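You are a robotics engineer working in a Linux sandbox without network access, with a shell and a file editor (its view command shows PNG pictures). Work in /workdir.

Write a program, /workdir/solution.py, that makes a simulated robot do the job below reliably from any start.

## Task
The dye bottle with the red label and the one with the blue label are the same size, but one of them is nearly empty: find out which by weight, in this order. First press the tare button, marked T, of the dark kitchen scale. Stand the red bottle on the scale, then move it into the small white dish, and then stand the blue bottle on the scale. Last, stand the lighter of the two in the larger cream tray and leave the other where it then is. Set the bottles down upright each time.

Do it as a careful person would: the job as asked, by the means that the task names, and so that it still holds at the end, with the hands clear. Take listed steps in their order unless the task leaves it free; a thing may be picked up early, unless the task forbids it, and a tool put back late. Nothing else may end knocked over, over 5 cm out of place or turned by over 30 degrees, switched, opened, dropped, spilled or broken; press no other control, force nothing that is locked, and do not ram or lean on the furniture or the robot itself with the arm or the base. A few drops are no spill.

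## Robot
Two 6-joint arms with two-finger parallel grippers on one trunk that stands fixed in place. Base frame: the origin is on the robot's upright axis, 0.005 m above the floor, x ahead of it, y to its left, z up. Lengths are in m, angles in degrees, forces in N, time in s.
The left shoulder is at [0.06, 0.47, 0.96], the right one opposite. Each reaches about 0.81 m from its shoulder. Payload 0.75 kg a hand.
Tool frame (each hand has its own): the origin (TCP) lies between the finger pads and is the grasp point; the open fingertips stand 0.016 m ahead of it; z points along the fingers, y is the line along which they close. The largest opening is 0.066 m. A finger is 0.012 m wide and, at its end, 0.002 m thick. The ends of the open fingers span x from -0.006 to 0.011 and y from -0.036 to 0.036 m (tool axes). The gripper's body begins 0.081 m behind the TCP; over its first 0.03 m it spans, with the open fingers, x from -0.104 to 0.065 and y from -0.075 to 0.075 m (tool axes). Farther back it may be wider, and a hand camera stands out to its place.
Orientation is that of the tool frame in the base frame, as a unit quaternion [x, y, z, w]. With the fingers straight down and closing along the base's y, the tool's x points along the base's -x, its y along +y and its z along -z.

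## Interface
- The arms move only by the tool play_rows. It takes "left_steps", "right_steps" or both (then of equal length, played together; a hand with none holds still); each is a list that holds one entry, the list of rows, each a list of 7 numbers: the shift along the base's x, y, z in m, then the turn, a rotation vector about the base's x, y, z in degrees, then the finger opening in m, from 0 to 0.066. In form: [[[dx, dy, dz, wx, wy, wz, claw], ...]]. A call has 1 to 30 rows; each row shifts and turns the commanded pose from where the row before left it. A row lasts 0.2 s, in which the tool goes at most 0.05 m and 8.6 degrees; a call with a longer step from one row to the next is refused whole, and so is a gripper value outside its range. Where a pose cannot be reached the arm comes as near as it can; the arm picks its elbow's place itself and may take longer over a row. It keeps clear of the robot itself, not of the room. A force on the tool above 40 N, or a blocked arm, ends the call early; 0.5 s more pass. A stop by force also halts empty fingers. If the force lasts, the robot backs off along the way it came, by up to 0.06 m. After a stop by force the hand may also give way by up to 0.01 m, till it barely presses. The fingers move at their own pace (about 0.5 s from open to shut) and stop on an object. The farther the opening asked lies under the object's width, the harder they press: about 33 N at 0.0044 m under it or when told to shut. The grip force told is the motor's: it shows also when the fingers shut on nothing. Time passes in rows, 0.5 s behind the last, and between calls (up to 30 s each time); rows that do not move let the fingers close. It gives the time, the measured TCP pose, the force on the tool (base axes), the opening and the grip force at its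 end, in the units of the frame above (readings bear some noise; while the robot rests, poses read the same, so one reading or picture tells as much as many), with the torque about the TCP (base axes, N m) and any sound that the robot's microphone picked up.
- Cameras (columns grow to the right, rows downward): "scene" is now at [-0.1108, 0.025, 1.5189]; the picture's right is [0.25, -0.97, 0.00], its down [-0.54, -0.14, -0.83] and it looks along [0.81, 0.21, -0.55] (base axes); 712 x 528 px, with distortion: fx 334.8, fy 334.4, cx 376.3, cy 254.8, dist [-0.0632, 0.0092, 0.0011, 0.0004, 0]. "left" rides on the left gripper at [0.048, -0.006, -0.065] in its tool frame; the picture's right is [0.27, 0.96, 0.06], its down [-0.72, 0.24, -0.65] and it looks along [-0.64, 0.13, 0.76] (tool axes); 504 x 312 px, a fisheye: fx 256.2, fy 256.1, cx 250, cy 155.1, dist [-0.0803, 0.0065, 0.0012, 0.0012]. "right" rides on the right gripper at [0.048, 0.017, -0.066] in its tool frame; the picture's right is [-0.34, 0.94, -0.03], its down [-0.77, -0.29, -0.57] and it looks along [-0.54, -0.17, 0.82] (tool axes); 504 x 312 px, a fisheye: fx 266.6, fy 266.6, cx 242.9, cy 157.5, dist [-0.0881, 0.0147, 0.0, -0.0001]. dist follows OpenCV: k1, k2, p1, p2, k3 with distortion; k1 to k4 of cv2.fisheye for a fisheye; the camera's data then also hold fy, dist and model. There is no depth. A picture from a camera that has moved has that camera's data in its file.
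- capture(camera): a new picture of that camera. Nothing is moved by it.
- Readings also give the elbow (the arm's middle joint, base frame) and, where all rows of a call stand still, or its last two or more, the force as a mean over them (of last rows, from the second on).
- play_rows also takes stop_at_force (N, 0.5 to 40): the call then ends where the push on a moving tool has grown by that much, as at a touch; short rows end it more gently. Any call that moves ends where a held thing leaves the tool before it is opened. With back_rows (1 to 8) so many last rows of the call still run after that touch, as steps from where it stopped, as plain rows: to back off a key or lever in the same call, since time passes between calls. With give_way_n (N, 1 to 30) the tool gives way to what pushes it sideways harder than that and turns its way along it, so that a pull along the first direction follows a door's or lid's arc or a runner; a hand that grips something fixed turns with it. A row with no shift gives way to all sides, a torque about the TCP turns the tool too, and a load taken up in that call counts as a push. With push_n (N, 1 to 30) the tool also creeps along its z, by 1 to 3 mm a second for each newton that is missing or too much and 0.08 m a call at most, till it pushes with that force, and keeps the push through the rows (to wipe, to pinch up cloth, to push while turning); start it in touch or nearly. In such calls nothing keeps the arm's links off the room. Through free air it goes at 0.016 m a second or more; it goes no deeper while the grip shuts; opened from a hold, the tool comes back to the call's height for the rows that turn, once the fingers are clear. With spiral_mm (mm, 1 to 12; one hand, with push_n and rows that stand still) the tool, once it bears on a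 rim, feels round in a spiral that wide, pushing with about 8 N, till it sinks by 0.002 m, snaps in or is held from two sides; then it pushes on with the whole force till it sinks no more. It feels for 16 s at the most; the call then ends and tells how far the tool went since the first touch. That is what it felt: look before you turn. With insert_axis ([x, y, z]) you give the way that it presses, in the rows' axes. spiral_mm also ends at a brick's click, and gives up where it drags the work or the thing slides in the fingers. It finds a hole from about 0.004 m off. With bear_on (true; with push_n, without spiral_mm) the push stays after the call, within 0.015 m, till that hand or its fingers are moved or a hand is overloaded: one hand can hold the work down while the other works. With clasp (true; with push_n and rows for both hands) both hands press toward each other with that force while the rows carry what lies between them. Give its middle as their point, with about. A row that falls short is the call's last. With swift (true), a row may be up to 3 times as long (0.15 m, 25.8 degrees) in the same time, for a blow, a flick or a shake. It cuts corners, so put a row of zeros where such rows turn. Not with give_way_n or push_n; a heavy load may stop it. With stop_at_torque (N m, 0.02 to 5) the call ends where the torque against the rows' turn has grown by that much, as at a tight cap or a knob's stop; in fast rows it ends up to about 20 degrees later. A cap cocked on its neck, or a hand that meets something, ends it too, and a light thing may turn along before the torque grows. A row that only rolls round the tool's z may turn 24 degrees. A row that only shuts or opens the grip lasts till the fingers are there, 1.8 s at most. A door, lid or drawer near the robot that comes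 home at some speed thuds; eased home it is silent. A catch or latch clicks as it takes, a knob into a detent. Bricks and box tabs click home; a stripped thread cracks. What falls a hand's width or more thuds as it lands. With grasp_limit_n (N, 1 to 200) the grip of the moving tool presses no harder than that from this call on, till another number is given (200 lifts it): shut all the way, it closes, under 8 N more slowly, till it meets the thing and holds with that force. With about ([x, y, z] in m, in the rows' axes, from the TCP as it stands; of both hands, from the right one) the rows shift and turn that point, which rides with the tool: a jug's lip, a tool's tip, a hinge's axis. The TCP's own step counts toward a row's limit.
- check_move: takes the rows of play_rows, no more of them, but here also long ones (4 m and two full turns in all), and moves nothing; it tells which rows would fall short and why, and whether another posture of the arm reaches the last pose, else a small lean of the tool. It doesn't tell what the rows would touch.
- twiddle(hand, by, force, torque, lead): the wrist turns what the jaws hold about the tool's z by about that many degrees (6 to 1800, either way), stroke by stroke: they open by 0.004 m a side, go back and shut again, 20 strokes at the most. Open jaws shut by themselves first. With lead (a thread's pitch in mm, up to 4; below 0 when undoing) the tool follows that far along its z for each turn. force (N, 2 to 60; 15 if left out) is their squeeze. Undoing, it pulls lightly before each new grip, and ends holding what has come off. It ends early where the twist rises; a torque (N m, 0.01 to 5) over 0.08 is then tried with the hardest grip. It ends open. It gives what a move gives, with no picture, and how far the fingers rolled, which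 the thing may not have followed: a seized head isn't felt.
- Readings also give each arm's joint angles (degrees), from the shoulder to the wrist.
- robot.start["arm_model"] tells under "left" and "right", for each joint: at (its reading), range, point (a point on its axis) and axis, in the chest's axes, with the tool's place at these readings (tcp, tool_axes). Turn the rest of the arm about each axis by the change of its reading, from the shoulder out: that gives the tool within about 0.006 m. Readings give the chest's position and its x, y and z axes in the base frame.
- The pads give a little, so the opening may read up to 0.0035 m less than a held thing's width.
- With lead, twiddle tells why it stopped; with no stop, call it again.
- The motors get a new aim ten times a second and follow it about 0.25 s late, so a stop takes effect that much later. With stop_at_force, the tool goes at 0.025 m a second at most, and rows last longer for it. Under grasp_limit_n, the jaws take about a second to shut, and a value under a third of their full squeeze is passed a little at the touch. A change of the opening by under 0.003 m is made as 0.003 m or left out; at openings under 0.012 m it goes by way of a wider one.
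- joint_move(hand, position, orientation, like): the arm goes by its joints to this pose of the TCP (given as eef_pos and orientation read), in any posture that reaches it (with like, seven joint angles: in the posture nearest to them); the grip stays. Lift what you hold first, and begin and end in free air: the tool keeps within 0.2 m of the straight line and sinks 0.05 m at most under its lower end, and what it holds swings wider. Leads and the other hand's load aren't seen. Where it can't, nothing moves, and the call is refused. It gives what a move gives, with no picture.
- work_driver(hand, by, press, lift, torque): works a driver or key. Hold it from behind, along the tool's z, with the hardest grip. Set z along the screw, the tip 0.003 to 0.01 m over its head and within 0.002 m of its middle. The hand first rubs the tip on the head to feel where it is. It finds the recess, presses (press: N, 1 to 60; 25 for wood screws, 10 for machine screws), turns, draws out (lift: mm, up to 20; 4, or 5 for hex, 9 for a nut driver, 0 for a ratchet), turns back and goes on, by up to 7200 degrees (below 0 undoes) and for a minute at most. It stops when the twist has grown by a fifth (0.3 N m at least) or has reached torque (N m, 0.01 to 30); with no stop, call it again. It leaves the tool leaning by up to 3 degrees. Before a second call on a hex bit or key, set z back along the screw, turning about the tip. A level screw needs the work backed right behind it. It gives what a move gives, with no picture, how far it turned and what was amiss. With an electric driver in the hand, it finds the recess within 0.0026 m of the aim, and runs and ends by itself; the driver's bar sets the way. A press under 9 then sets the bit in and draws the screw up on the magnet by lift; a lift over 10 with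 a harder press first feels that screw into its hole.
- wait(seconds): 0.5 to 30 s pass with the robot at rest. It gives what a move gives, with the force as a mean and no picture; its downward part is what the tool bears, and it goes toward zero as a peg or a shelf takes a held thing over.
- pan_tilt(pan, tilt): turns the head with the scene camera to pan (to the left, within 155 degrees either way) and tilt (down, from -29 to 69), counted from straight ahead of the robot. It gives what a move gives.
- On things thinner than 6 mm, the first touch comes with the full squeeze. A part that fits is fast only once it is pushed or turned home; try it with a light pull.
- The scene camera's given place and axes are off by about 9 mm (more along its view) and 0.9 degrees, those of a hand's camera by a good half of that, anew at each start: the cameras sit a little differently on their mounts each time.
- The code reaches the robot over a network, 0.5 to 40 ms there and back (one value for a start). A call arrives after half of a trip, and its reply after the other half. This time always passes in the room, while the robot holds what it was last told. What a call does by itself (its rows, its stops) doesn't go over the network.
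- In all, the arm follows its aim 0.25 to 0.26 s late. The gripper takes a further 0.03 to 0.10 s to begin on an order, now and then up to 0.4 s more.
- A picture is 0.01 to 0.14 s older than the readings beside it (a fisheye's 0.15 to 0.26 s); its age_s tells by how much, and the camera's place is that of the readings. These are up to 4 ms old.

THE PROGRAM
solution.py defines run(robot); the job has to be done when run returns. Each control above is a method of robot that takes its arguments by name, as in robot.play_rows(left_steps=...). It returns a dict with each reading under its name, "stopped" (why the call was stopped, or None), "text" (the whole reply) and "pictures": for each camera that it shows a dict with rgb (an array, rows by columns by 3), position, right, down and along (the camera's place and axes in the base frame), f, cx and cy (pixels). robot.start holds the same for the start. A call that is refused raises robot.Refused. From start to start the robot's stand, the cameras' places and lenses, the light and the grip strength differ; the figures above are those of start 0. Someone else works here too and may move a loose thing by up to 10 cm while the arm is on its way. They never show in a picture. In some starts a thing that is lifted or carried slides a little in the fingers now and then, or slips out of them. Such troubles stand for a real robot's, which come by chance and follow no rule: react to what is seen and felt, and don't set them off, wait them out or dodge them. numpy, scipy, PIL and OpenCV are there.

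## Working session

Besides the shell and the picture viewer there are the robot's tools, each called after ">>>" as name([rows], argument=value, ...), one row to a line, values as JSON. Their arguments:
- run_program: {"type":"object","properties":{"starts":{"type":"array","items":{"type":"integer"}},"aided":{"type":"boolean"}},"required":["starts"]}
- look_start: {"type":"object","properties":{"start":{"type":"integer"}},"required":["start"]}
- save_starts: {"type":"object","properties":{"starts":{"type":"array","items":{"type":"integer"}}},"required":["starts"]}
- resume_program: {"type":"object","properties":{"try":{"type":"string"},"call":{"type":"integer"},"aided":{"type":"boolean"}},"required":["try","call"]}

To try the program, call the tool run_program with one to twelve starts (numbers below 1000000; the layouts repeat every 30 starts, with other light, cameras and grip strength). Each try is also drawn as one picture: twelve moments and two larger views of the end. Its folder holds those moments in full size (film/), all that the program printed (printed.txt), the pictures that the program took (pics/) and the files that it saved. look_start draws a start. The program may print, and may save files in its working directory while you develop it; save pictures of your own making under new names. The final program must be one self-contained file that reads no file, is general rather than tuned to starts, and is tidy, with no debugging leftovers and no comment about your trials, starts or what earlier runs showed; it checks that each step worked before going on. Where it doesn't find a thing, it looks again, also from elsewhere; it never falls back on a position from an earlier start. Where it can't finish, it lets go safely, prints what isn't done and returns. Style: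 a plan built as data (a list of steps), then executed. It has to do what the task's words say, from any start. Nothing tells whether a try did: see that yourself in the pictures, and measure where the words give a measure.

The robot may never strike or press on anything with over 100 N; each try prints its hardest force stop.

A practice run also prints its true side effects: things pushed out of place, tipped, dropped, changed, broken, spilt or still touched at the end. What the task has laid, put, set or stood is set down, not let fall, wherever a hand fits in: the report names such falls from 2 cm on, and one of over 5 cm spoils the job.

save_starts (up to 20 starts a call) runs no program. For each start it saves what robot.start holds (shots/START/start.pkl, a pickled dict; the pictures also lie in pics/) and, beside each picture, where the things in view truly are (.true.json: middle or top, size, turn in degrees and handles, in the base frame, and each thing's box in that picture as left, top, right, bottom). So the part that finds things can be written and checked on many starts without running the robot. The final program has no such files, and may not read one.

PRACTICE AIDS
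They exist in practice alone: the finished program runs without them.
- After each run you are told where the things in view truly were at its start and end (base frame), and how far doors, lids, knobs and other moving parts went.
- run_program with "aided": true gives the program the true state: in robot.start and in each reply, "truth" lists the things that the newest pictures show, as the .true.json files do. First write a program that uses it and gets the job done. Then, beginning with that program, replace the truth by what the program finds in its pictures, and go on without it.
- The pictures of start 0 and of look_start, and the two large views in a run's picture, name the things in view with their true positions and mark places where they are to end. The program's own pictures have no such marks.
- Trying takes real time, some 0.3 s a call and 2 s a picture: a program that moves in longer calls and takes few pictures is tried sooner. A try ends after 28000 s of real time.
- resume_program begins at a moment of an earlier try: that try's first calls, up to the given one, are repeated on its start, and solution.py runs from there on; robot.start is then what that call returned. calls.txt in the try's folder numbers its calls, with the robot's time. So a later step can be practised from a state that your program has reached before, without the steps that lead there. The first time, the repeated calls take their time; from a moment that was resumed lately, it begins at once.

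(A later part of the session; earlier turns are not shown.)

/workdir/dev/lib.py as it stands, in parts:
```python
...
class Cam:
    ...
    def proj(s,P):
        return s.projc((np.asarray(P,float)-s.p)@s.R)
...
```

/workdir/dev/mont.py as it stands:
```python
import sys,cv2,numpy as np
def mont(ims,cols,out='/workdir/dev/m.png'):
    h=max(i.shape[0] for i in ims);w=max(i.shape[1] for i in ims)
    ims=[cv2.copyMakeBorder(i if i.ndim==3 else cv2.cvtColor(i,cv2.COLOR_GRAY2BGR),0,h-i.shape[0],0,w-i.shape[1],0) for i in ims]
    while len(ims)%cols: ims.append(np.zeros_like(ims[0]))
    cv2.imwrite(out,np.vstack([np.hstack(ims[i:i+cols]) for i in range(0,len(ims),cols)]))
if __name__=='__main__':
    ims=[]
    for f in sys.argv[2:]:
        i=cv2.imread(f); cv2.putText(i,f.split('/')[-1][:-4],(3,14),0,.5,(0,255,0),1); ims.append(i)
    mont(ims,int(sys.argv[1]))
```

>>> run_program(starts=[2], aided=true)

```text
start 2: the program ran to its end; ended at 74 s after 69 calls; force stops 0; side effects: none; picture: runs/006_start2/film.png
truly, at the start (base frame, m): kitchen scale tare button middle [0.326, 0.168, 0.937], slid to -0.0 (shut 0.0, open 0.002); dye bottle middle [0.542, 0.007, 0.981], turned 128.0 degrees; kitchen scale pan top [0.439, 0.133, 0.936], turned -135.0 degrees; gem dish top [0.613, 0.065, 0.921], turned 132.0 degrees; dye bottle middle [0.472, 0.294, 0.981], turned 149.0 degrees; finished work tray top [0.576, 0.247, 0.921], turned 133.0 degrees; dye bottle cap middle [0.472, 0.294, 1.039], turned 149.0 degrees; kitchen scale middle [0.426, 0.146, 0.927], turned -135.0 degrees; dye bottle cap middle [0.542, 0.007, 1.039], turned 128.0 degrees; finished work tray middle [0.576, 0.247, 0.927], turned 133.0 degrees; gem dish middle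 [0.613, 0.065, 0.927], turned 132.0 degrees
truly, at the end (base frame, m): kitchen scale tare button middle [0.326, 0.168, 0.937], slid to -0.0 (shut 0.0, open 0.002); dye bottle middle [0.542, 0.007, 0.981], turned 128.0 degrees; kitchen scale pan top [0.439, 0.133, 0.936], turned -135.0 degrees; gem dish top [0.613, 0.065, 0.921], turned 132.0 degrees; dye bottle middle [0.472, 0.294, 0.981], turned 149.0 degrees; finished work tray top [0.576, 0.247, 0.921], turned 133.0 degrees; kitchen scale middle [0.426, 0.146, 0.927], turned -135.0 degrees; dye bottle cap middle [0.472, 0.294, 1.039], turned 149.0 degrees; dye bottle cap middle [0.542, 0.007, 1.039], turned 128.0 degrees; finished work tray middle [0.576, 0.247, 0.927], turned 133.0 degrees; gem dish middle [0.613, 0.065, 0.927], turned 132.0 degrees; dye bottle cap middle [0.766, 0.19, 1.039], turned 140.0 degrees; dye bottle middle [0.766, 0.19, 0.981], turned 140.0 degrees
truly, parts that move: kitchen scale tare button slides from 0 (shut) to 2 (open) mm: -0 at the start, -0 to -0 on the way, -0 at the end
8.8] rot [ 2.5  2.5 -0.2] F [12.6, -13.1, 2.7] w 0.04 0.0 j [43.9, 17.3, 0.0, 86.9, -5.8, 70.9, -146.4] None
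push left cmd [0.404 0.168 0.954] err [-3.8  1.6 -2.6] rot [ 2.   1.8 -0.3] F [10.7, -11.3, 6.0] w 0.04 0.1 j [43.8, 17.0, 0.0, 88.5, -5.9, 68.8, -146.1] None
push left cmd [0.404  0.168  0.9529] err [-3.8  1.5 -1.5] rot [ 1.9  1.9 -0.3] F [9.4, -10.6, 6.7] w 0.04 0.1 j [43.8, 16.9, 0.0, 88.6, -5.9, 68.6, -146.1] None
push left cmd [0.404  0.168  0.9518] err [-3.7  1.5 -0.5] rot [ 1.8  1.6 -0.2] F [8.8, -10.6, 7.7] w 0.04 0.6 j [43.8, 16.8, 0.0, 88.8, -5.9, 68.3, -146.0] None
push left cmd [0.404  0.168  0.9507] err [-3.7  1.5  0.6] rot [ 1.6  1.5 -0.2] F [8.1, -9.4, 9.3] w 0.04 0.1 j [43.8, 16.8, 0.0, 88.9, -5.9, 68.2, -146.0] None
push left cmd [0.404  0.168  0.9496] err [-3.4  1.3  1.8] rot [1.5 1.4 0. ] F [6.3, -7.9, 9.0] w 0.0403 0.6 j [43.8, 16.7, 0.0, 89.0, -5.9, 67.9, -145.8] None
push left cmd [0.404  0.168  0.9485] err [-3.3  1.3  2.8] rot [1.5 1.3 0. ] F [6.5, -9.4, 11.3] w 0.0403 0.6 j [43.8, 16.6, 0.0, 89.1, -5.9, 67.8, -145.8] None
push left cmd [0.404  0.168  0.9474] err [-2.9  1.   3.8] rot [1.5 1.2 0. ] F [4.2, -5.5, 11.6] w 0.0403 0.5 j [43.8, 16.6, 0.0, 89.1, -6.0, 67.7, -145.8] None
push left cmd [0.404  0.168  0.9463] err [-2.8  1.   4.8] rot [1.3 1.1 0. ] F [5.6, -7.4, 13.5] w 0.0403 0.8 j [43.8, 16.5, 0.0, 89.3, -6.0, 67.4, -145.8] None
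push left cmd [0.404  0.168  0.9452] err [-2.8  1.   5.9] rot [1.2 1.1 0. ] F [4.5, -6.8, 16.3] w 0.0403 0.5 j [43.8, 16.5, 0.0, 89.4, -6.0, 67.3, -145.8] None
push left cmd [0.404  0.168  0.9441] err [-2.8  1.   7. ] rot [1.2 1.  0. ] F [3.9, -7.4, 15.0] w 0.0403 1.3 j [43.8, 16.4, 0.0, 89.5, -6.0, 67.2, -145.8] None
push left cmd [0.404 0.168 0.943] err [-2.8  1.   8.1] rot [1.1 0.9 0. ] F [2.6, -6.3, 16.8] w 0.0403 1.4 j [43.8, 16.3, 0.0, 89.6, -6.0, 67.0, -145.8] None
push left cmd [0.404  0.168  0.9419] err [-2.8  1.   9.2] rot [1.1 0.8 0. ] F [3.0, -4.9, 17.3] w 0.0403 0.4 j [43.8, 16.3, 0.0, 89.7, -6.0, 66.9, -145.7] None
push left cmd [0.404  0.168  0.9408] err [-2.7  1.  10.3] rot [1.  0.8 0. ] F [1.3, -4.4, 18.6] w 0.0405 1.3 j [43.8, 16.2, 0.0, 89.8, -6.0, 66.7, -145.7] None
push left cmd [0.404  0.168  0.9397] err [-2.7  1.1 11.5] rot [0.8 0.6 0.1] F [2.9, -4.2, 18.6] w 0.0403 1.5 j [43.8, 16.1, 0.0, 90.0, -6.1, 66.4, -145.6] None
 left cmd [0.404 0.168 1.036] err [ -1.    2.4 -14.9] rot [2.8 2.5 0. ] F [-1.5, 1.2, -9.5] w 0.04 0.1 j [43.6, 15.7, 0.0, 76.8, -5.7, 82.7, -147.5] None
```

```bash
cd /workdir; python3 - <<'E'
import pickle,cv2,sys
sys.path.insert(0,'dev')
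from mont import mont
L=pickle.load(open('runs/006_start2/log.pkl','rb'))
ims=[]
for j,(n,k,o) in enumerate(L):
    if n.startswith('capture') and k['camera']!='scene':
        i=o['pictures'][k['camera']]['rgb'][:,:,::-1].copy(); cv2.putText(i,n[8:]+str(j),(3,14),0,.5,(0,255,0),1); ims.append(i)
mont([ims[i] for i in (0,1,2,3,5,6,7,9,10,11,14,22)],3)
E
```

```text
(no output)
```

View /workdir/dev/m.png

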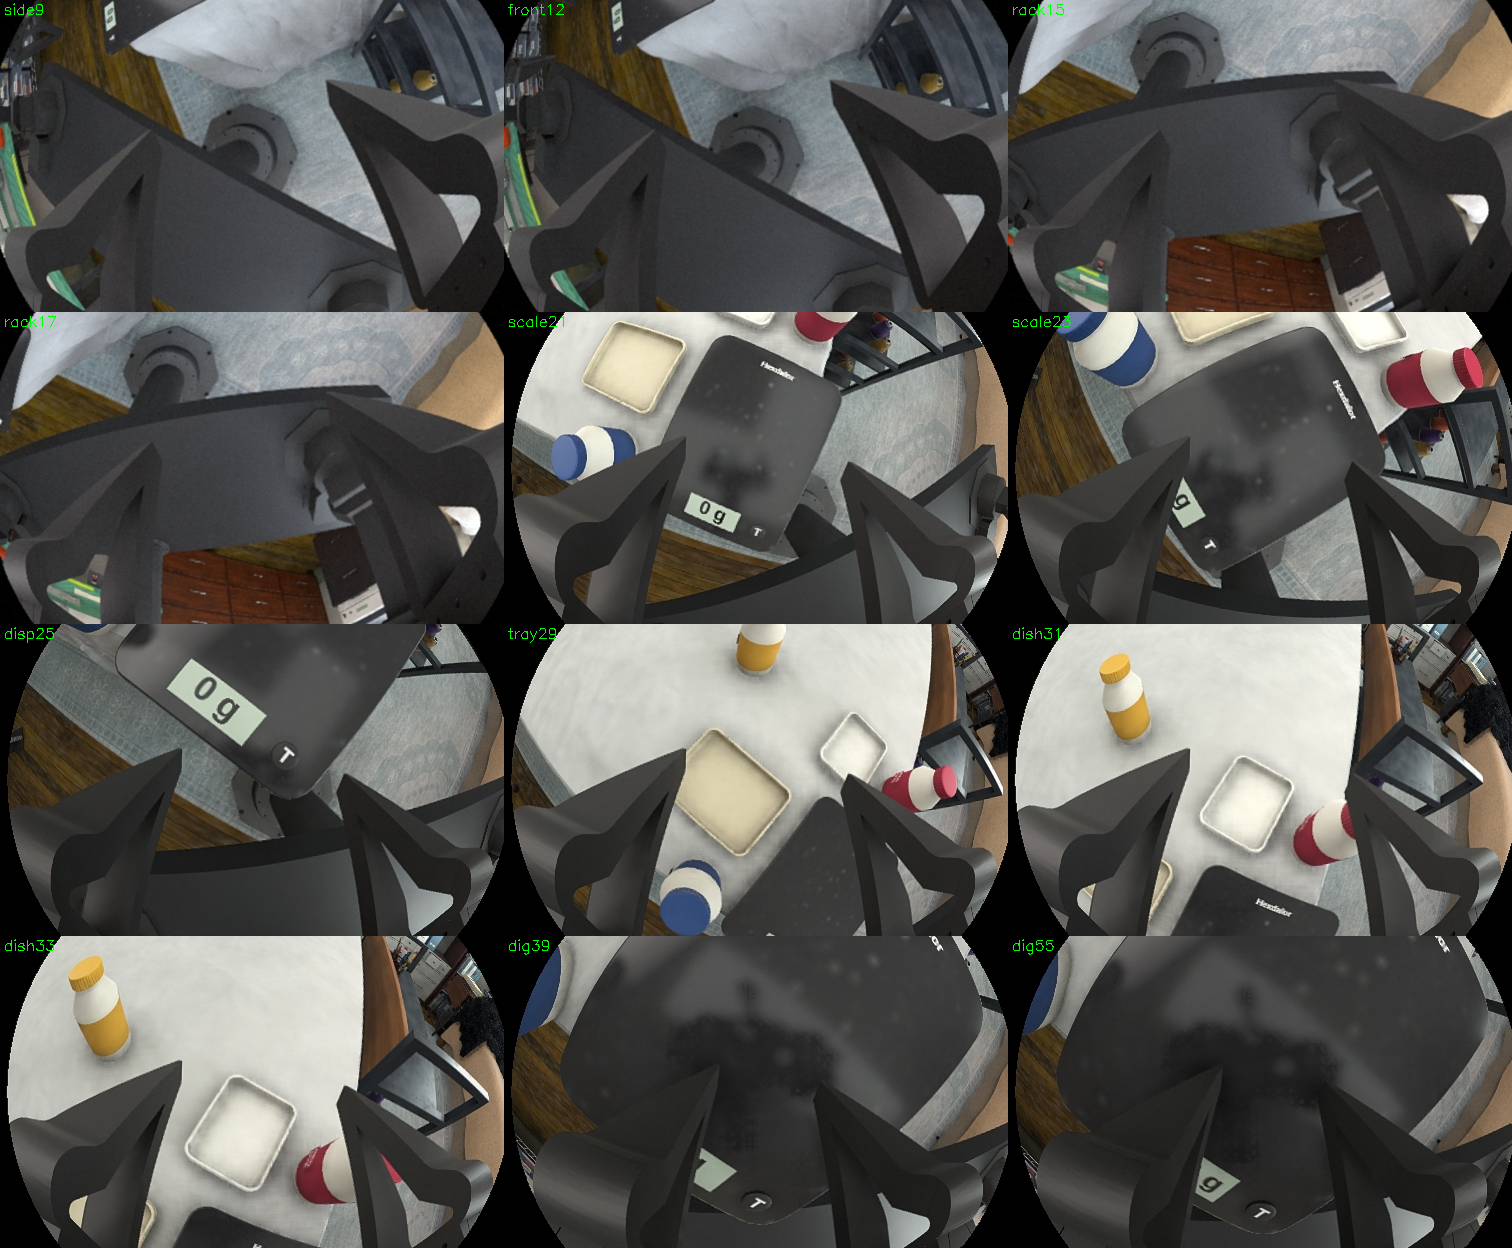

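```bash
cd /workdir; head -13 runs/006_start2/printed.txt | cut -c1-330; python3 - <<'E'
import pickle
L=pickle.load(open('runs/006_start2/log.pkl','rb'))
keys=set(L[1][2])
for j,(n,k,o) in enumerate(L[:20]):
    if n.startswith('play'): print(j,{a:o[a] for a in o if a not in keys and 'mean' not in a})
E
```

```text
 right cmd [ 0.33 -0.2   1.2 ] err [ 4.2  5.2 -4.7] rot [ 0.1  1.6 -0.3] F [15.8, 16.8, 17.5] w 0.066 0.1 j [44.5, 16.1, 0.0, 40.9, 1.4, 124.1, 0.5] None
 left cmd [0.33 0.2  1.2 ] err [-1.5 -0.3  0.4] rot [-0.3  0.4  0.4] F [-14.1, 12.1, -19.4] w 0.066 0.1 j [44.9, 13.8, 0.0, 43.3, 0.6, 123.0, 0.6] None
 right cmd [ 0.33 -0.2   1.2 ] err [ 2.  -0.4 -2. ] rot [-0.9  2.1 -3.8] F [13.9, 11.5, 16.7] w 0.066 0.1 j [44.3, 16.0, 0.0, 40.5, 1.0, 125.6, -86.4] None
 left cmd [0.33 0.2  1.2 ] err [-0.1  0.2  1.8] rot [0.3 1.6 0.3] F [-14.1, 14.2, -19.3] w 0.066 0.1 j [44.5, 15.6, 0.0, 40.2, 1.1, 125.6, -89.6] None
 right cmd [ 0.33 -0.2   1.2 ] err [ 1.9 -0.7 -2.9] rot [-2.1  1.2 -4.1] F [-2.9, -5.3, -9.1] w 0.066 0.0 j [45.0, 16.0, 0.0, 40.7, -0.8, 125.6, -164.3] None
 left cmd [0.33 0.2  1.2 ] err [0.6 1.  1.3] rot [1.5 1.  0.4] F [-9.2, 10.0, -12.1] w 0.066 0.1 j [45.0, 15.8, 0.0, 40.0, -0.5, 125.8, -167.9] None
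 left cmd [0.33 0.12 1.13] err [-0.8  2.4  2. ] rot [1.9 1.4 0. ] F [-11.5, 16.7, -11.6] w 0.066 0.0 j [52.3, 23.0, 0.0, 43.7, -0.2, 115.6, -127.8] None
 right cmd [ 0.33 -0.13  1.22] err [  0.5 -47.  -17.4] rot [-69.1  49.8 -22. ] F [10.8, 10.0, 12.3] w 0.066 0.0 j [42.2, -8.6, 0.0, 78.1, 10.4, 79.4, -175.5] None
 left cmd [0.33 0.12 1.13] err [ 1.9 -2.9 -7.8] rot [ 0.7  2.  -0.5] F [11.2, -17.1, 12.5] w 0.066 0.1 j [51.9, 23.1, 0.0, 45.6, 1.2, 113.1, -38.1] None
 right cmd [ 0.38 -0.35  1.2 ] err [-31.6  72.3  -0.9] rot [-7.5 34.7  2.3] F [-16.1, -9.3, -19.5] w 0.066 0.1 j [33.0, 9.1, 0.0, 50.7, 1.6, 125.6, -158.7] None
 right cmd [ 0.5  -0.25  1.2 ] err [-146.1  -24.1   -2.7] rot [-7.5 34.6  1.9] F [-15.2, -10.8, -15.8] w 0.066 0.0 j [33.0, 10.4, 0.0, 49.2, 1.6, 125.7, -158.4] None
 right cmd [ 0.3  -0.47  1.2 ] err [-113.3    6.7   -1.3] rot [ 5.4 34.4  4.7] F [7.5, 2.3, 9.3] w 0.066 0.1 j [2.5, -33.1, 0.0, 92.3, 0.4, 125.7, -170.4] None
 left cmd [0.409 0.163 1.126] err [ 1.7 -2.4 -9.1] rot [2.4 1.7 0.6] F [12.1, -13.5, 9.0] w 0.066 0.1 j [45.1, 4.4, 0.0, 78.0, -9.0, 71.7, -163.2] None
1 {}
2 {"left joints allow a turn about the tool's z of": [170.0, -170.0]}
3 {'right hand out of reach, approached as far as the arm can': 'row 13 (row 13: joint 5 at its end (1 is at the shoulder); short by 0.003 m and 3.0 degrees)'}
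4 {"left joints allow a turn about the tool's z of": [80.0, -260.0]}
5 {}
6 {"left joints allow a turn about the tool's z of": [0.0, -340.0]}
7 {"left joints allow a turn about the tool's z of": [40.0, -300.0]}
8 {'right hand out of reach, approached as far as the arm can': 'row 6 (row 6: joint 6 at its end (1 is at the shoulder); short by 0.001 m and 4.0 degrees)'}
11 {"left joints allow a turn about the tool's z of": [130.0, -210.0]}
14 {'right hand out of reach, approached as far as the arm can': 'row 8 (row 8: joint 5 at its end (1 is at the shoulder); short by 0.012 m and 6.0 degrees)'}
16 {'right hand out of reach, approached as far as the arm can': 'row 1 (row 1: joint 5 at its end (1 is at the shoulder); short by 0.019 m and 0.0 degrees)'}
18 {'right hand out of reach, approached as far as the arm can': 'row 9 (row 9: joint 5 at its end (1 is at the shoulder); short by 0.011 m and 1.0 degrees)'}
```

```bash
cd /workdir; python3 - <<'E'
import pickle,sys,cv2
sys.path.insert(0,'dev')
from lib import *
from mont import mont
for r in ('004_start0','005_start0','005_start1'):
  L=pickle.load(open(f'runs/{r}/log.pkl','rb'))
  keys=set(L[1][2])
  for j,(n,k,o) in enumerate(L):
    x={a:o[a] for a in o if a not in keys and 'mean' not in a and 'allow' not in a}
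    if n.startswith('play') and x: print(r,j,x)
L=pickle.load(open('runs/006_start2/log.pkl','rb'))
def ortho(c,ctr,yaw,half,res):
    u=np.arange(-half[0],half[0],res); v=np.arange(half[1],-half[1],-res); U,V=np.meshgrid(u,v)
    a=np.radians(yaw); P=np.stack([ctr[0]+U*np.cos(a)-V*np.sin(a),ctr[1]+U*np.sin(a)+V*np.cos(a),U*0+ctr[2]],-1)
    return cv2.remap(c.rgb[:,:,::-1],c.proj(P).astype('f4'),None,cv2.INTER_CUBIC)
ims=[ortho(Cam(L[21][2]['pictures']['left']),[.426,.146,.936],45,(.125,.14),.0005),
ortho(Cam(L[29][2]['pictures']['left']),[.576,.247,.936],133,(.1,.112),.0004),
ortho(Cam(L[33][2]['pictures']['left']),[.613,.065,.936],132,(.1,.112),.0004),
cv2.resize(L[33][2]['pictures']['left']['rgb'][10:150,45:170,::-1],None,fx=4,fy=4,interpolation=cv2.INTER_CUBIC)]
mont(ims,4)
E
```

```text
004_start0 19 {'heard': 'click'}
```

View /workdir/dev/m.png

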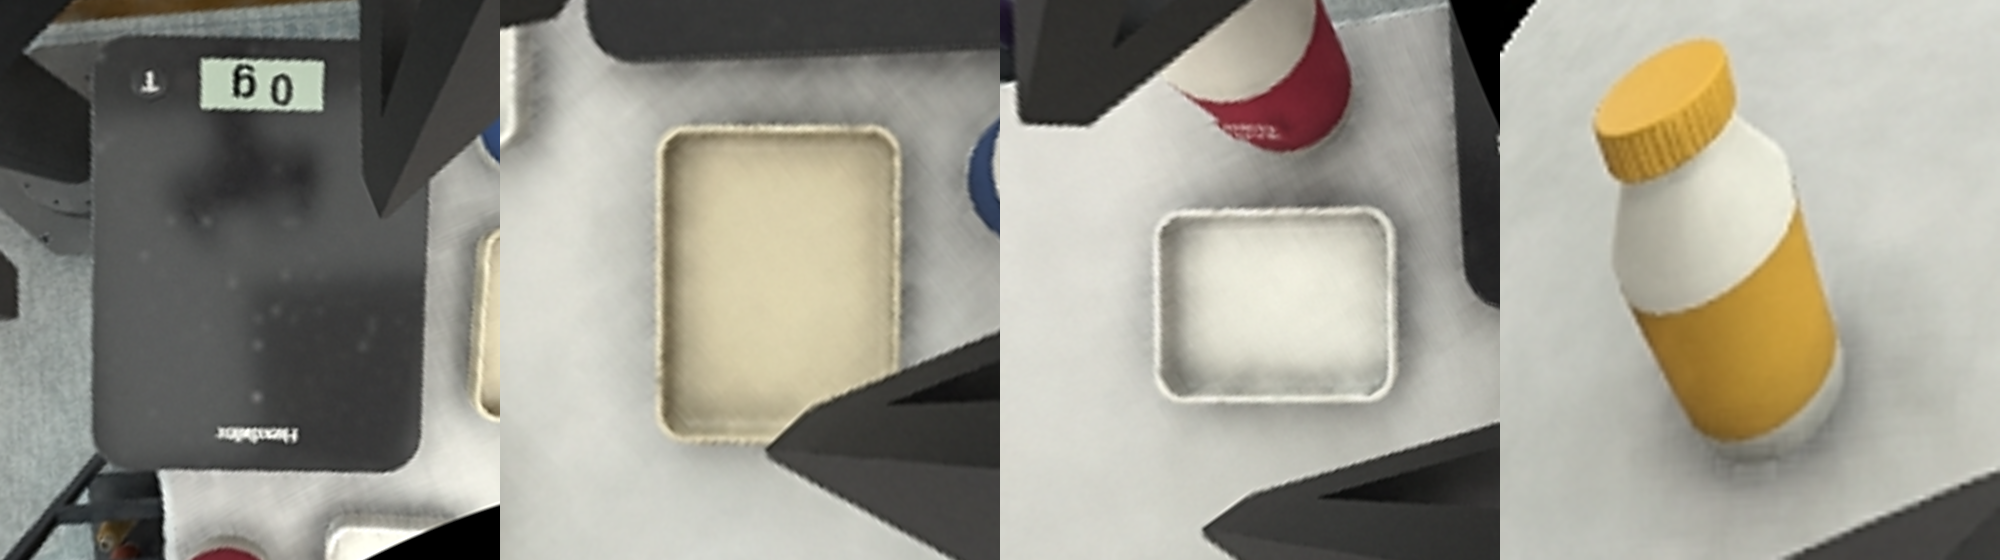

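```bash
cd /workdir; cat > dev/cal.py <<'E'
import sys,glob,json,os
sys.path.insert(0,'/workdir/dev')
from lib import *
from mont import mont
from scipy.optimize import least_squares
from scipy.ndimage import map_coordinates
def chan(rgb,n):
    f=rgb.astype('f4'); r,g,b=f[...,0],f[...,1],f[...,2]
    return cv2.GaussianBlur({'grey':(r+2*g+b)/4,'red':r-g,'blue':b-r,'yellow':r-b}[n],(0,0),.6)
def measure(img,u,ut,uo,ridge,W,thr):
    t=ut-u; t/=np.linalg.norm(t,axis=1)[:,None]; n=np.c_[-t[:,1],t[:,0]]; s=((uo-u)*n).sum(1); n*=np.sign(s)[:,None]
    ts=np.arange(-W,W+.1,.5)
    def at(o):
        q=u[:,None]+n[:,None]*(ts[None]+o)[...,None]
        return sum(map_coordinates(img,[(q+k*t[:,None])[...,1],(q+k*t[:,None])[...,0]],order=1,mode='nearest') for k in(-1,0,1))/3
    z=np.zeros((len(u),1))
    if ridge:
        d=np.maximum(1.7,3*abs(s))[:,None]; r=(at(-d/4)+at(d/4))/2-(at(-d)+at(d))/2
    else: r=at(z-1.2)-at(z+1.2)
    i=np.argmax(r*np.exp(-.5*(ts/W)**2),1); ok=(i>0)&(i<len(ts)-1); i=np.clip(i,1,len(ts)-2); k=np.arange(len(u))
    a,b,c=r[k,i-1],r[k,i],r[k,i+1]; off=ts[i]+.5*np.clip(.5*(a-c)/np.minimum(a-2*b+c,-1e-6),-1,1)
    h,w=img.shape
    return u+n*off[:,None],n,ok&(b>thr)&(u[:,0]>4)&(u[:,1]>4)&(u[:,0]<w-5)&(u[:,1]<h-5)
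def seg(a,b,out,n):
    a,b=np.array(a,float),np.array(b,float); t=(np.arange(n)+.5)[:,None]/n
    return np.stack([a+t*(b-a),np.tile((b-a)/np.linalg.norm(b-a),(n,1)),np.tile(out,(n,1))],1)
def finger(g,w):
    x0,x1,k0,k1,m,th,zt,gap=g; L=[]
    for s in(1,-1):
        y=w/2+gap
        L+=[seg([x0+.002,s*y,zt],[x1-.002,s*y,zt],[0,0,-1],4),
            seg([x0-k0*.003,s*y,zt-.003],[x0-k0*.03,s*y,zt-.03],[1,0,0],8),
            seg([x1+k1*.002,s*(y+th+m*.002),zt-.002],[x1+k1*.02,s*(y+th+m*.02),zt-.02],[0,-s,0],8)]
    return np.concatenate(L)
E
python3 - <<'E'
import sys; sys.path.insert(0,'/workdir/dev')
from cal import *
ims=[]
g=[-.006,.006,.2,.2,.35,.002,.016,0]
for r,j in (('006_start2',29),('006_start2',39),('005_start0',None),('005_start1',None)):
    L=pickle.load(open(f'/workdir/runs/{r}/log.pkl','rb'))
    if j is None: j=[i for i,(n,k,o) in enumerate(L) if n=='capture:up' and k['camera']!='scene'][1]
    h=L[j][1]['camera']; c=Cam(L[j][2]['pictures'][h]); o=L[j-1][2]
    p=np.array(o[h+'_eef_pos']);R=Rot.from_quat(o[h+'_orientation']).as_matrix()
    im=cv2.resize((255*(c.rgb[:,:,::-1]/255)**.7).astype('u1'),None,fx=2,fy=2)
    for u in c.proj(finger(g,o[h+'_width'])[:,0]@R.T+p): cv2.circle(im,tuple((u*2+.5).round().astype(int)),2,(0,255,0),-1)
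    ims.append(im[60:520,140:900])
mont(ims,2)
E
```

```text
(no output)
```

View /workdir/dev/m.png

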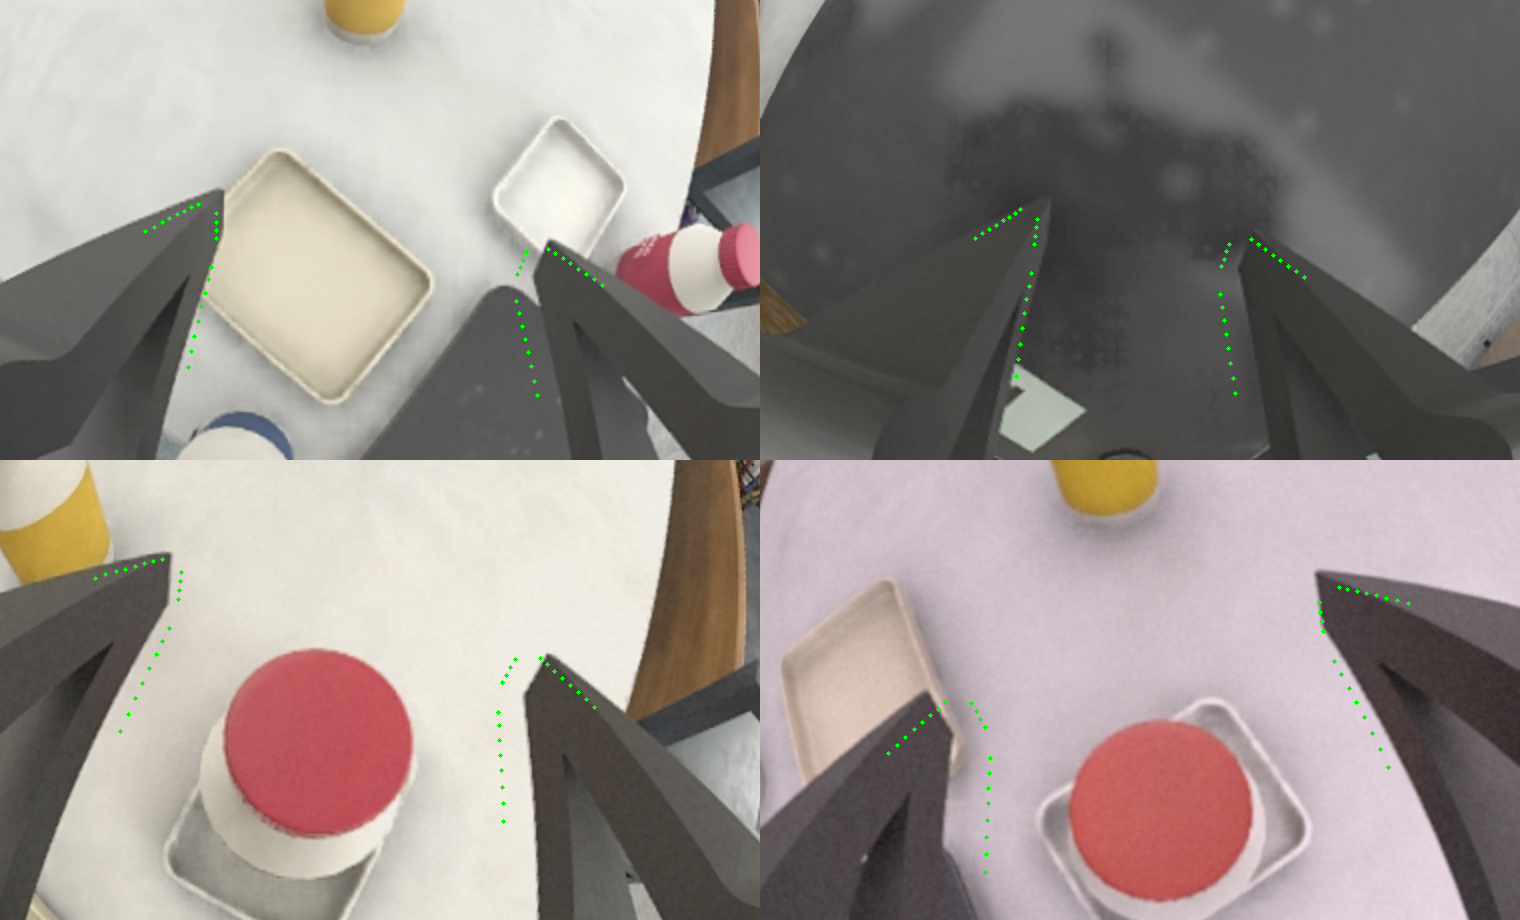

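```bash
cd /workdir; mkdir -p src; cat > dev/motion0.py <<'E'
import numpy as np, cv2, pickle
from numpy.linalg import norm
from scipy.spatial.transform import Rotation
np.set_printoptions(precision=4,suppress=True,linewidth=200)
UP=np.array([0,0,1.]); OPEN=.066
def unit(v): return v/np.maximum(norm(v,axis=-1,keepdims=True),1e-12)
class Arm:
    LOW=np.radians([-150,-80,19,-130,14,-166]); HIGH=np.radians([150,75,155,130,120,166])
    DEAD_BAND=np.radians([.25,1.3,.95,.3,.3,.3])
    def __init__(self,name,start):
        model=start['arm_model'][name]; pts=np.array(model['point'])
        self.name=name; self.shoulder=pts[1]+start['chest position']; self.inward=-np.sign(self.shoulder[1])
        self.upper=norm(pts[3]-pts[1]); self.fore=norm(pts[5]-pts[3]); self.hand=norm(model['tcp']-pts[5])
        self.claw=OPEN; self.read(start); self.resync()
    def read(self,r):
        self.pos=np.array(r[self.name+'_eef_pos']); self.rot=Rotation.from_quat(r[self.name+'_orientation']).as_matrix()
        self.width=r[self.name+'_width']; self.force=np.array(r.get(self.name+'_mean force',r[self.name+'_wrist_force'])); self.q=self.joints(self.pos,self.rot)
    def resync(self): self.aim=self.q.copy(); self.slack=self.DEAD_BAND/2
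    def joints(self,pos,rot):
        w=pos-self.hand*rot[:,2]-self.shoulder
        e=np.arccos(np.clip((w@w-self.upper**2-self.fore**2)/(2*self.upper*self.fore),-1,1))
        s=np.arctan2(norm(w[:2]),w[2])-np.arctan2(self.fore*np.sin(e),self.upper+self.fore*np.cos(e)); a=np.arctan2(w[1],w[0])
        m=Rotation.from_euler('ZY',[a,s+e]).as_matrix().T@rot
        return np.array([a,s,e,np.arctan2(m[1,2],m[0,2]),np.arccos(np.clip(m[2,2],-1,1)),np.arctan2(m[2,1],-m[2,0])])
    def pose(self,q):
        fore=Rotation.from_euler('ZY',[q[0],q[1]+q[2]]); rot=(fore*Rotation.from_euler('ZYZ',q[3:])).as_matrix()
        elbow=self.shoulder+Rotation.from_euler('ZY',q[:2]).apply(UP*self.upper)
        return elbow+fore.apply(UP*self.fore)+self.hand*rot[:,2],rot
    def ok(self,q): return bool(np.all((q>=self.LOW)&(q<=self.HIGH)))
    def posture(self,pos,pitch,swing):
        d=pos-self.shoulder
        return self.joints(pos,Rotation.from_euler('ZYZ',[np.degrees(np.arctan2(d[1],d[0]))+self.inward*swing,90+pitch,180],degrees=True).as_matrix())
    def rows(self,path,step):
        rows=[]; q=self.q; p0,r0=self.pose(self.aim)
        for goal in path:
            (pa,ra),(pb,rb)=self.pose(q),self.pose(goal); d=goal-q
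            take=np.where(d>.0012,self.slack,0)-np.where(d<-.0012,self.DEAD_BAND-self.slack,0)
            self.slack=self.slack-take; a=self.aim+take
            sweep=abs(d[0])*.7+abs(d[1])*.5+abs(d[2])*.4+abs(d[3:5]).sum()*.2
            n=int(np.ceil(max(norm(pb-pa)/step,sweep/.07,np.degrees(abs(d).sum())/16,np.degrees(Rotation.from_matrix(rb@ra.T).magnitude())/6,1)))
            todo=[self.aim]+[a+d*k/n for k in range(1,n+1)]; cur=todo.pop(0)
            while todo:
                p1,r1=self.pose(todo[0]); w=Rotation.from_matrix(r1@r0.T).as_rotvec(degrees=True)
                if norm(p1-p0)>.04 or norm(w)>8: todo.insert(0,(cur+todo[0])/2); continue
                rows.append([*map(float,p1-p0),*map(float,w),self.claw]); p0,r0,cur=p1,r1,todo.pop(0)
            self.aim=cur; q=goal
        return rows
class Bot:
    def __init__(s,robot):
        s.r=robot; s.arms={h:Arm(h,robot.start) for h in('left','right')}; s.log=[('start',{},robot.start)]; s.truth=robot.start.get('truth'); s.keys=set(robot.start)
    def call(s,name,tag='',**k):
        o=getattr(s.r,name)(**k); s.log.append((name+':'+tag,k,o)); s.truth=o.get('truth')
        if 'left_eef_pos' in o:
            for a in s.arms.values(): a.read(o)
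            x={a:o[a] for a in o if a not in s.keys and 'mean' not in a and 'allow' not in a}
            if x or o['stopped']: print('!!',tag,x,o['stopped'])
        return o
    def follow(s,arm,path,step=.03,rest=0,tag='',**k):
        rows=arm.rows(path,step)+[[0.]*6+[arm.claw]]*rest
        for i in range(0,len(rows),30):
            o=s.call('play_rows',tag,**{arm.name+'_steps':[rows[i:i+30]]},**k)
            if o['stopped'] or 'out of reach' in o['text']: arm.resync(); break
        if len(path):
            p,r=arm.pose(path[-1]); print('  ',tag,arm.name,len(rows),'err',((arm.pos-p)*1000).round(1),Rotation.from_matrix(arm.rot@r.T).as_rotvec(degrees=True).round(1),'F',arm.force,arm.width)
        return o
    def settle(s,arm,q,tol=.002,tag=''):
        for i in range(4):
            if norm(arm.pos-arm.pose(q)[0])<tol: break
            s.follow(arm,[q],.015,tag=tag)
    def save(s): pickle.dump(s.log,open('log.pkl','wb'))
E
cat > dev/e4.py <<'E'
def run(robot):
    b=Bot(robot)
    try: job(b)
    finally: b.save()
def job(b):
    park=lambda a:a.posture(a.shoulder+[.24,-a.inward*.15,.27],55,15)
    def snap(tag,*cams):
        for c in cams: b.call('capture',tag,camera=c)
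    for a in b.arms.values():
        q=a.joints(a.pos+UP*.03,a.rot); b.follow(a,[park(a)],tag='park')
    snap('survey','scene')
    W={}
    def top(n):
        for t in b.truth:
            if t['name']==n and 'top' in t: W[n]=np.array(t['top'])
        return W[n]
    def cap(p): return min([np.array(t['centre']) for t in b.truth if t['name']=='dye bottle cap'],key=lambda c:norm((c-p)[:2]))
    b.truth=b.truth+b.r.start['truth']
    DISH,TRAY,PAN='gem dish','finished work tray','kitchen scale pan'
    red=cap(top(DISH)); blue=cap(top(TRAY)); top(PAN)
    btn=np.array([t['handles'][0] for t in b.truth if 'button' in t['name']][0])
    def choose(pts,pitches):
        for pitch in pitches:
            for a in b.arms.values():
                if all(a.ok(a.posture(p,pitch,15)) for p in pts): return a,pitch
        raise RuntimeError('reach')
    state={'arm':None}
    def travel(a,q):
        def high(a,q):
            p,r=a.pose(q); d=(p-a.shoulder)*[1,1,0]
            return a.posture(a.shoulder+unit(d)*np.clip(norm(d),.3,.58)+UP*.21,40,15)
        o=state['arm']
        if o not in(None,a): b.follow(o,[high(o,o.q),park(o)],tag='park')
        state['arm']=a
        b.follow(a,[high(a,a.q),high(a,q),q] if norm(a.pos-a.pose(q)[0])>.08 else [q],tag='travel',rest=1)
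    def show(tag,a):
        c=cap(a.pos); t=min([t for t in b.truth if t['name']=='dye bottle cap'],key=lambda t:norm(t['centre']-c))
        print('SNAP',tag,'cap-tcp',((c-a.pos)*1000).round(1),t['tilt'],a.width)
    a,pitch=choose([btn+UP*.1,btn],(80,70,60,50))
    travel(a,a.posture(btn+UP*.09,pitch,15)); snap('btn',a.name)
    a.claw=0; b.settle(a,a.posture(btn+UP*.04,pitch,15),tag='btn'); b.follow(a,[],rest=1); snap('btn2',a.name)
    tip=btn-a.rot[:,2]*.016
    b.settle(a,a.posture(tip+UP*.008,pitch,15),tag='btn')
    for i in range(10):
        o=b.follow(a,[a.posture(np.r_[tip[:2],a.pos[2]-.003],pitch,15)],tag='press')
        if 'heard' in o or a.force[2]>28: break
    b.follow(a,[a.posture(btn+UP*.09,pitch,15)],tag='up')
    def move(src,dst):
        snap('plan','scene'); src=cap(src)
        a,pitch=choose([src+UP*.045,src,top(dst)+UP*.16,top(dst)+UP*.118],(45,40,35,30,25,20,15,10))
        print('MOVE',a.name,pitch,dst)
        P=lambda p:a.posture(p,pitch,15)
        H=unit(a.pose(P(src))[1][:,2]*[1,1,0])
        for i in range(3):
            travel(a,P(src-H*.04+UP*.06)); snap('pre',a.name)
            c=cap(src); moved=norm(c-src)>.01; src=c
            if moved: print('MOVED',c); continue
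            b.follow(a,[P(src-H*.02+UP*.025)],.02,tag='pre2',rest=1); snap('pre2',a.name)
            c=cap(src); moved=norm(c-src)>.01; src=c
            if not moved: break
            print('MOVED2',c)
        b.settle(a,P(src-UP*.003),tag='at'); show('at',a)
        a.claw=0; b.follow(a,[],rest=3); show('shut',a)
        b.follow(a,[P(a.pos+UP*.04)],.015,tag='lift',rest=1); snap('lift',a.name,'scene'); show('lift',a)
        g=top(dst)+UP*.119; s=a.pos.copy(); e=g+UP*.035
        b.follow(a,[P(s+(e-s)*k/5) for k in range(1,6)],.025,tag='over',rest=1); snap('over',a.name,'scene'); show('over',a)
        b.settle(a,P(g+UP*.025),tag='align'); b.follow(a,[P(g+UP*.008)],.008,tag='dn'); lag=[0]
        for i in range(8):
            z=a.pos[2]-.004; b.follow(a,[P(np.r_[g[:2],z])],.008,tag='dn'); lag.append(a.pos[2]-z)
            if lag[-1]+lag[-2]>.0045: break
        show('down',a)
        a.claw=OPEN; b.follow(a,[],rest=2); show('open',a)
        H=unit(a.rot[:,2]*[1,1,0])
        b.follow(a,[P(g-H*.04+UP*.06)],.02,tag='up',rest=1); snap('up',a.name)
        return g+UP*.003
    red=move(red,PAN); red=move(red,DISH); move(blue,PAN); move(red,TRAY)
    a=state['arm']; travel(a,park(a)); snap('end','scene')
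E
cat dev/motion0.py dev/e4.py > solution.py
```

```text
(no output)
```

>>> run_program(starts=[3,4], aided=true)

```text
start 3: the program ran to its end; ended at 123 s after 116 calls; force stops 2, the hardest at 51 N; side effects: none; picture: runs/007_start3/film.png
truly, at the start (base frame, m): kitchen scale tare button middle [0.302, -0.16, 0.92], slid to -0.0 (shut 0.0, open 0.002); dye bottle middle [0.299, -0.417, 0.964], turned 93.0 degrees; kitchen scale pan top [0.342, -0.271, 0.919], turned 172.0 degrees; gem dish top [0.395, -0.451, 0.904], turned 97.0 degrees; dye bottle middle [0.494, -0.2, 0.964], turned 94.0 degrees; finished work tray top [0.513, -0.315, 0.904], turned 74.0 degrees; dye bottle cap middle [0.299, -0.417, 1.022], turned 93.0 degrees; kitchen scale middle [0.345, -0.253, 0.91], turned 172.0 degrees; dye bottle cap middle [0.494, -0.2, 1.022], turned 94.0 degrees; gem dish middle [0.395, -0.451, 0.91], turned 97.0 degrees; finished work tray middle [0.513, -0.315, 0.91], turned 74.0 degrees; dye bottle cap middle [0.579, -0.494, 1.022], turned 87.0 degrees; dye bottle middle [0.579, -0.494, 0.964], turned 87.0 degrees
truly, at the end (base frame, m): kitchen scale tare button middle [0.302, -0.16, 0.92], slid to -0.0 (shut 0.0, open 0.002); dye bottle middle [0.512, -0.312, 0.968], turned 100.0 degrees; kitchen scale pan top [0.342, -0.271, 0.919], turned 172.0 degrees; gem dish top [0.395, -0.451, 0.904], turned 97.0 degrees; dye bottle middle [0.343, -0.273, 0.982], turned 98.0 degrees; finished work tray top [0.513, -0.315, 0.904], turned 74.0 degrees; dye bottle cap middle [0.579, -0.494, 1.022], turned 87.0 degrees; gem dish middle [0.395, -0.451, 0.91], turned 97.0 degrees; dye bottle cap middle [0.343, -0.273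, 1.04], turned 98.0 degrees; dye bottle middle [0.579, -0.494, 0.964], turned 87.0 degrees; dye bottle cap middle [0.512, -0.312, 1.026], turned 100.0 degrees
truly, parts that move: kitchen scale tare button slides from 0 (shut) to 2 (open) mm: -0 at the start, -0 to 2 on the way, -0 at the end
!!  {'stops so far': '2, the hardest at 51 N'} None
SNAP open cap-tcp [-0.2 -1.5  4.8] 0 0.0658
!! up {'stops so far': '2, the hardest at 51 N'} None
   up right 5 err [ 0.5 -0.2 -3.1] [-0.3  0.1  0.4] F [ 2.8  0.4 -9.5] 0.0658
MOVE right 45 finished work tray
!! travel {'stops so far': '2, the hardest at 51 N'} None
   travel right 13 err [-1.2  2.  -2.4] [-0.1  0.4  0.2] F [ 0.8 -1.1  8.2] 0.0658
!! pre2 {'stops so far': '2, the hardest at 51 N'} None
   pre2 right 3 err [-0.2 -0.9  1.2] [ 0.3 -0.4 -0.2] F [-1.5 -1.8  7.6] 0.0658
!! at {'stops so far': '2, the hardest at 51 N'} None
   at right 3 err [ 0.8 -0.1  1.9] [ 0.4  0.2 -0.1] F [-0.1 -1.1  8.7] 0.0658
!! at {'stops so far': '2, the hardest at 51 N'} None
   at right 1 err [1.  0.3 0.1] [-0.3  0.   0.4] F [12.2 -4.1  4.6] 0.0658
SNAP at cap-tcp [-1.  -0.3  2.9] 0 0.0658
!!  {'stops so far': '2, the hardest at 51 N'} None
SNAP shut cap-tcp [-1.2 -0.5  3.4] 0 0.0348
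!! lift {'stops so far': '2, the hardest at 51 N'} None
   lift right 4 err [ 0.4  0.2 -2.2] [0.3 0.2 0. ] F [  2.2   0.5 -11.2] 0.0348
SNAP lift cap-tcp [-0.6 -0.7  3.6] 1 0.0348
!! over {'stops so far': '2, the hardest at 51 N'} None
   over right 12 err [-1.8 -2.1  0.7] [-0.2  0.3  0.1] F [-11.1  -2.2  -1.8] 0.0348
SNAP over cap-tcp [-0.2  1.1  3.3] 1 0.0348
!! align {'stops so far': '2, the hardest at 51 N'} None
   align right 1 err [ 0.2  0.5 -0.1] [ 0.   0.1 -0. ] F [ 2.8 -0.6  7.6] 0.0348
!! dn {'stops so far': '2, the hardest at 51 N'} None
   dn right 3 err [0.  1.7 0.1] [0.2 0.1 0.2] F [ 2.  -0.3  6.7] 0.0348
!! dn {'stops so far': '2, the hardest at 51 N'} None
   dn right 1 err [-0.1 -1.9 -1.1] [ 0.1 -0.1 -0. ] F [0.6 0.  6.4] 0.0348
!! dn {'stops so far': '2, the hardest at 51 N'} None
   dn right 1 err [ 0.1 -0.1  0.9] [-0.2 -0.1 -0.3] F [ 1.6 -1.8  6.1] 0.0348
!! dn {'stops so far': '2, the hardest at 51 N'} None
   dn right 1 err [0.6 0.8 3.2] [-0.1 -0.5 -0.3] F [ 2.6  1.3 10.9] 0.0348
!! dn {'stops so far': '2, the hardest at 51 N'} None
   dn right 1 err [1.1 0.5 4.2] [ 0.4 -0.8  0.3] F [-3.3 -0.4 10.1] 0.0348
SNAP down cap-tcp [-1.1  1.5  3.7] 1 0.0348
!!  {'stops so far': '2, the hardest at 51 N'} None
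SNAP open cap-tcp [-1.4  2.3 10.4] 0 0.0658
!! up {'stops so far': '2, the hardest at 51 N'} None
   up right 5 err [ 2.  -0.2 -2.8] [-0.3  0.2 -0. ] F [ 1.   1.4 -9.9] 0.0658
!! travel {'stops so far': '2, the hardest at 51 N'} None
   travel right 27 err [-3.   1.4  3.1] [-0.4 -0.5 -0.3] F [ -7.1   2.8 -13.6] 0.0658

start 4: the program ran to its end; ended at 141 s after 123 calls; force stops 6, the hardest at 58 N; side effects: red dye tipped; blue dye tipped; picture: runs/007_start4/film.png
truly, at the start (base frame, m): kitchen scale tare button middle [0.33, 0.141, 0.923], slid to -0.0 (shut 0.0, open 0.002); dye bottle middle [0.548, -0.016, 0.966], turned 151.0 degrees; kitchen scale pan top [0.445, 0.115, 0.922], turned -130.0 degrees; gem dish top [0.626, 0.033, 0.907], turned 135.0 degrees; dye bottle middle [0.489, 0.278, 0.966], turned 146.0 degrees; finished work tray top [0.597, 0.227, 0.907], turned 151.0 degrees; dye bottle cap middle [0.489, 0.278, 1.024], turned 146.0 degrees; kitchen scale middle [0.431, 0.127, 0.913], turned -130.0 degrees; dye bottle cap middle [0.548, -0.016, 1.024], turned 151.0 degrees; finished work tray middle [0.597, 0.227, 0.913], turned 151.0 degrees; gem dish middle [0.626, 0.033, 0.913], turned 135.0 degrees
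truly, at the end (base frame, m): kitchen scale tare button middle [0.33, 0.141, 0.923], slid to -0.0 (shut 0.0, open 0.002); dye bottle middle [0.53, 0.003, 0.932], turned 156.0 degrees; kitchen scale pan top [0.445, 0.115, 0.922], turned -130.0 degrees; gem dish top [0.629, 0.032, 0.907], turned 136.0 degrees; dye bottle middle [0.402, 0.168, 0.95], turned -145.0 degrees; finished work tray top [0.597, 0.227, 0.907], turned 151.0 degrees
truly, parts that move: kitchen scale tare button slides from 0 (shut) to 2 (open) mm: -0 at the start, -0 to 1.1 on the way, -0 at the end
st at 58 N'} None
   at left 8 err [ 3.9 -1.7 47.5] [-4.2 -3.1  1.4] F [-15.3  11.2  17.5] 0.0655
!! at {'stops so far': '5, the hardest at 58 N', 'stopped in row 4 (left hand)': 'the force on the tool passed its limit at 40 N (the readings are from after the stop); the commanded pose is now the measured one'} stopped in row 4 (left hand): the force on the tool passed its limit at 40 N (the readings are from after the stop); the commanded pose is now the measured one
   at left 4 err [ 4.8 -2.1 48. ] [-4.3 -2.7  1.5] F [-9.8  5.5 -1.9] 0.0658
!! at {'stops so far': '5, the hardest at 58 N'} None
   at left 4 err [ 5.1 -2.4 47.3] [-4.4 -2.8  1.9] F [ 0.9  3.7 22.8] 0.0655
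!! at {'stops so far': '6, the hardest at 58 N', 'stopped in row 4 (left hand)': 'the force on the tool passed its limit at 42 N (the readings are from after the stop); the commanded pose is now the measured one'} stopped in row 4 (left hand): the force on the tool passed its limit at 42 N (the readings are from after the stop); the commanded pose is now the measured one
   at left 4 err [ 4.6 -2.  48.1] [-4.4 -2.6  1.7] F [0.4 1.  1.7] 0.066
SNAP at cap-tcp [ -2.6   1.  -45.1] 90 0.066
!!  {'stops so far': '6, the hardest at 58 N'} None
SNAP shut cap-tcp [ -2.1   5.1 -44.6] 89 0.0
!! lift {'stops so far': '6, the hardest at 58 N'} None
   lift left 4 err [0.  0.3 0. ] [-0.3 -0.2  0.2] F [-19.8  14.8  -6.4] 0.0
SNAP lift cap-tcp [ -2.1   4.8 -84.6] 89 0.0
!! over {'stops so far': '6, the hardest at 58 N'} None
   over left 11 err [ 3.7 -0.5 -7.3] [ 0.5  1.1 -0.3] F [21.4 -7.7  3.6] 0.0
SNAP over cap-tcp [ -46.7 -171.5 -121.7] 89 0.0
!! align {'stops so far': '6, the hardest at 58 N'} None
   align left 1 err [0.2 0.4 0.2] [-0.2  0.   0.2] F [21.9 -7.5  4.4] 0.0
!! dn {'stops so far': '6, the hardest at 58 N'} None
   dn left 3 err [-1.6 -0.2  3.1] [-0.1 -0.5 -0.1] F [10.1 -1.9  5.9] 0.0
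!! dn {'stops so far': '6, the hardest at 58 N'} None
   dn left 1 err [-0.9  0.1  6.4] [-0.1 -0.4  0.1] F [-19.3   6.   -6.3] 0.0
SNAP down cap-tcp [ -42.1 -172.1 -107.5] 89 0.0
!!  {'stops so far': '6, the hardest at 58 N'} None
SNAP open cap-tcp [ -42.6 -172.2 -107.4] 89 0.0658
!! up {'stops so far': '6, the hardest at 58 N'} None
   up left 5 err [ 2.3 -1.7 -6.5] [ 0.1  0.8 -0.1] F [15.2 -6.5  2.5] 0.0658
!! travel {'stops so far': '6, the hardest at 58 N'} None
!! travel {'stops so far': '6, the hardest at 58 N'} None
   travel left 35 err [ 0.2 -0.7  9.8] [ 0.7 -1.2  0.3] F [ -6.5  -3.7 -13.8] 0.0658
```

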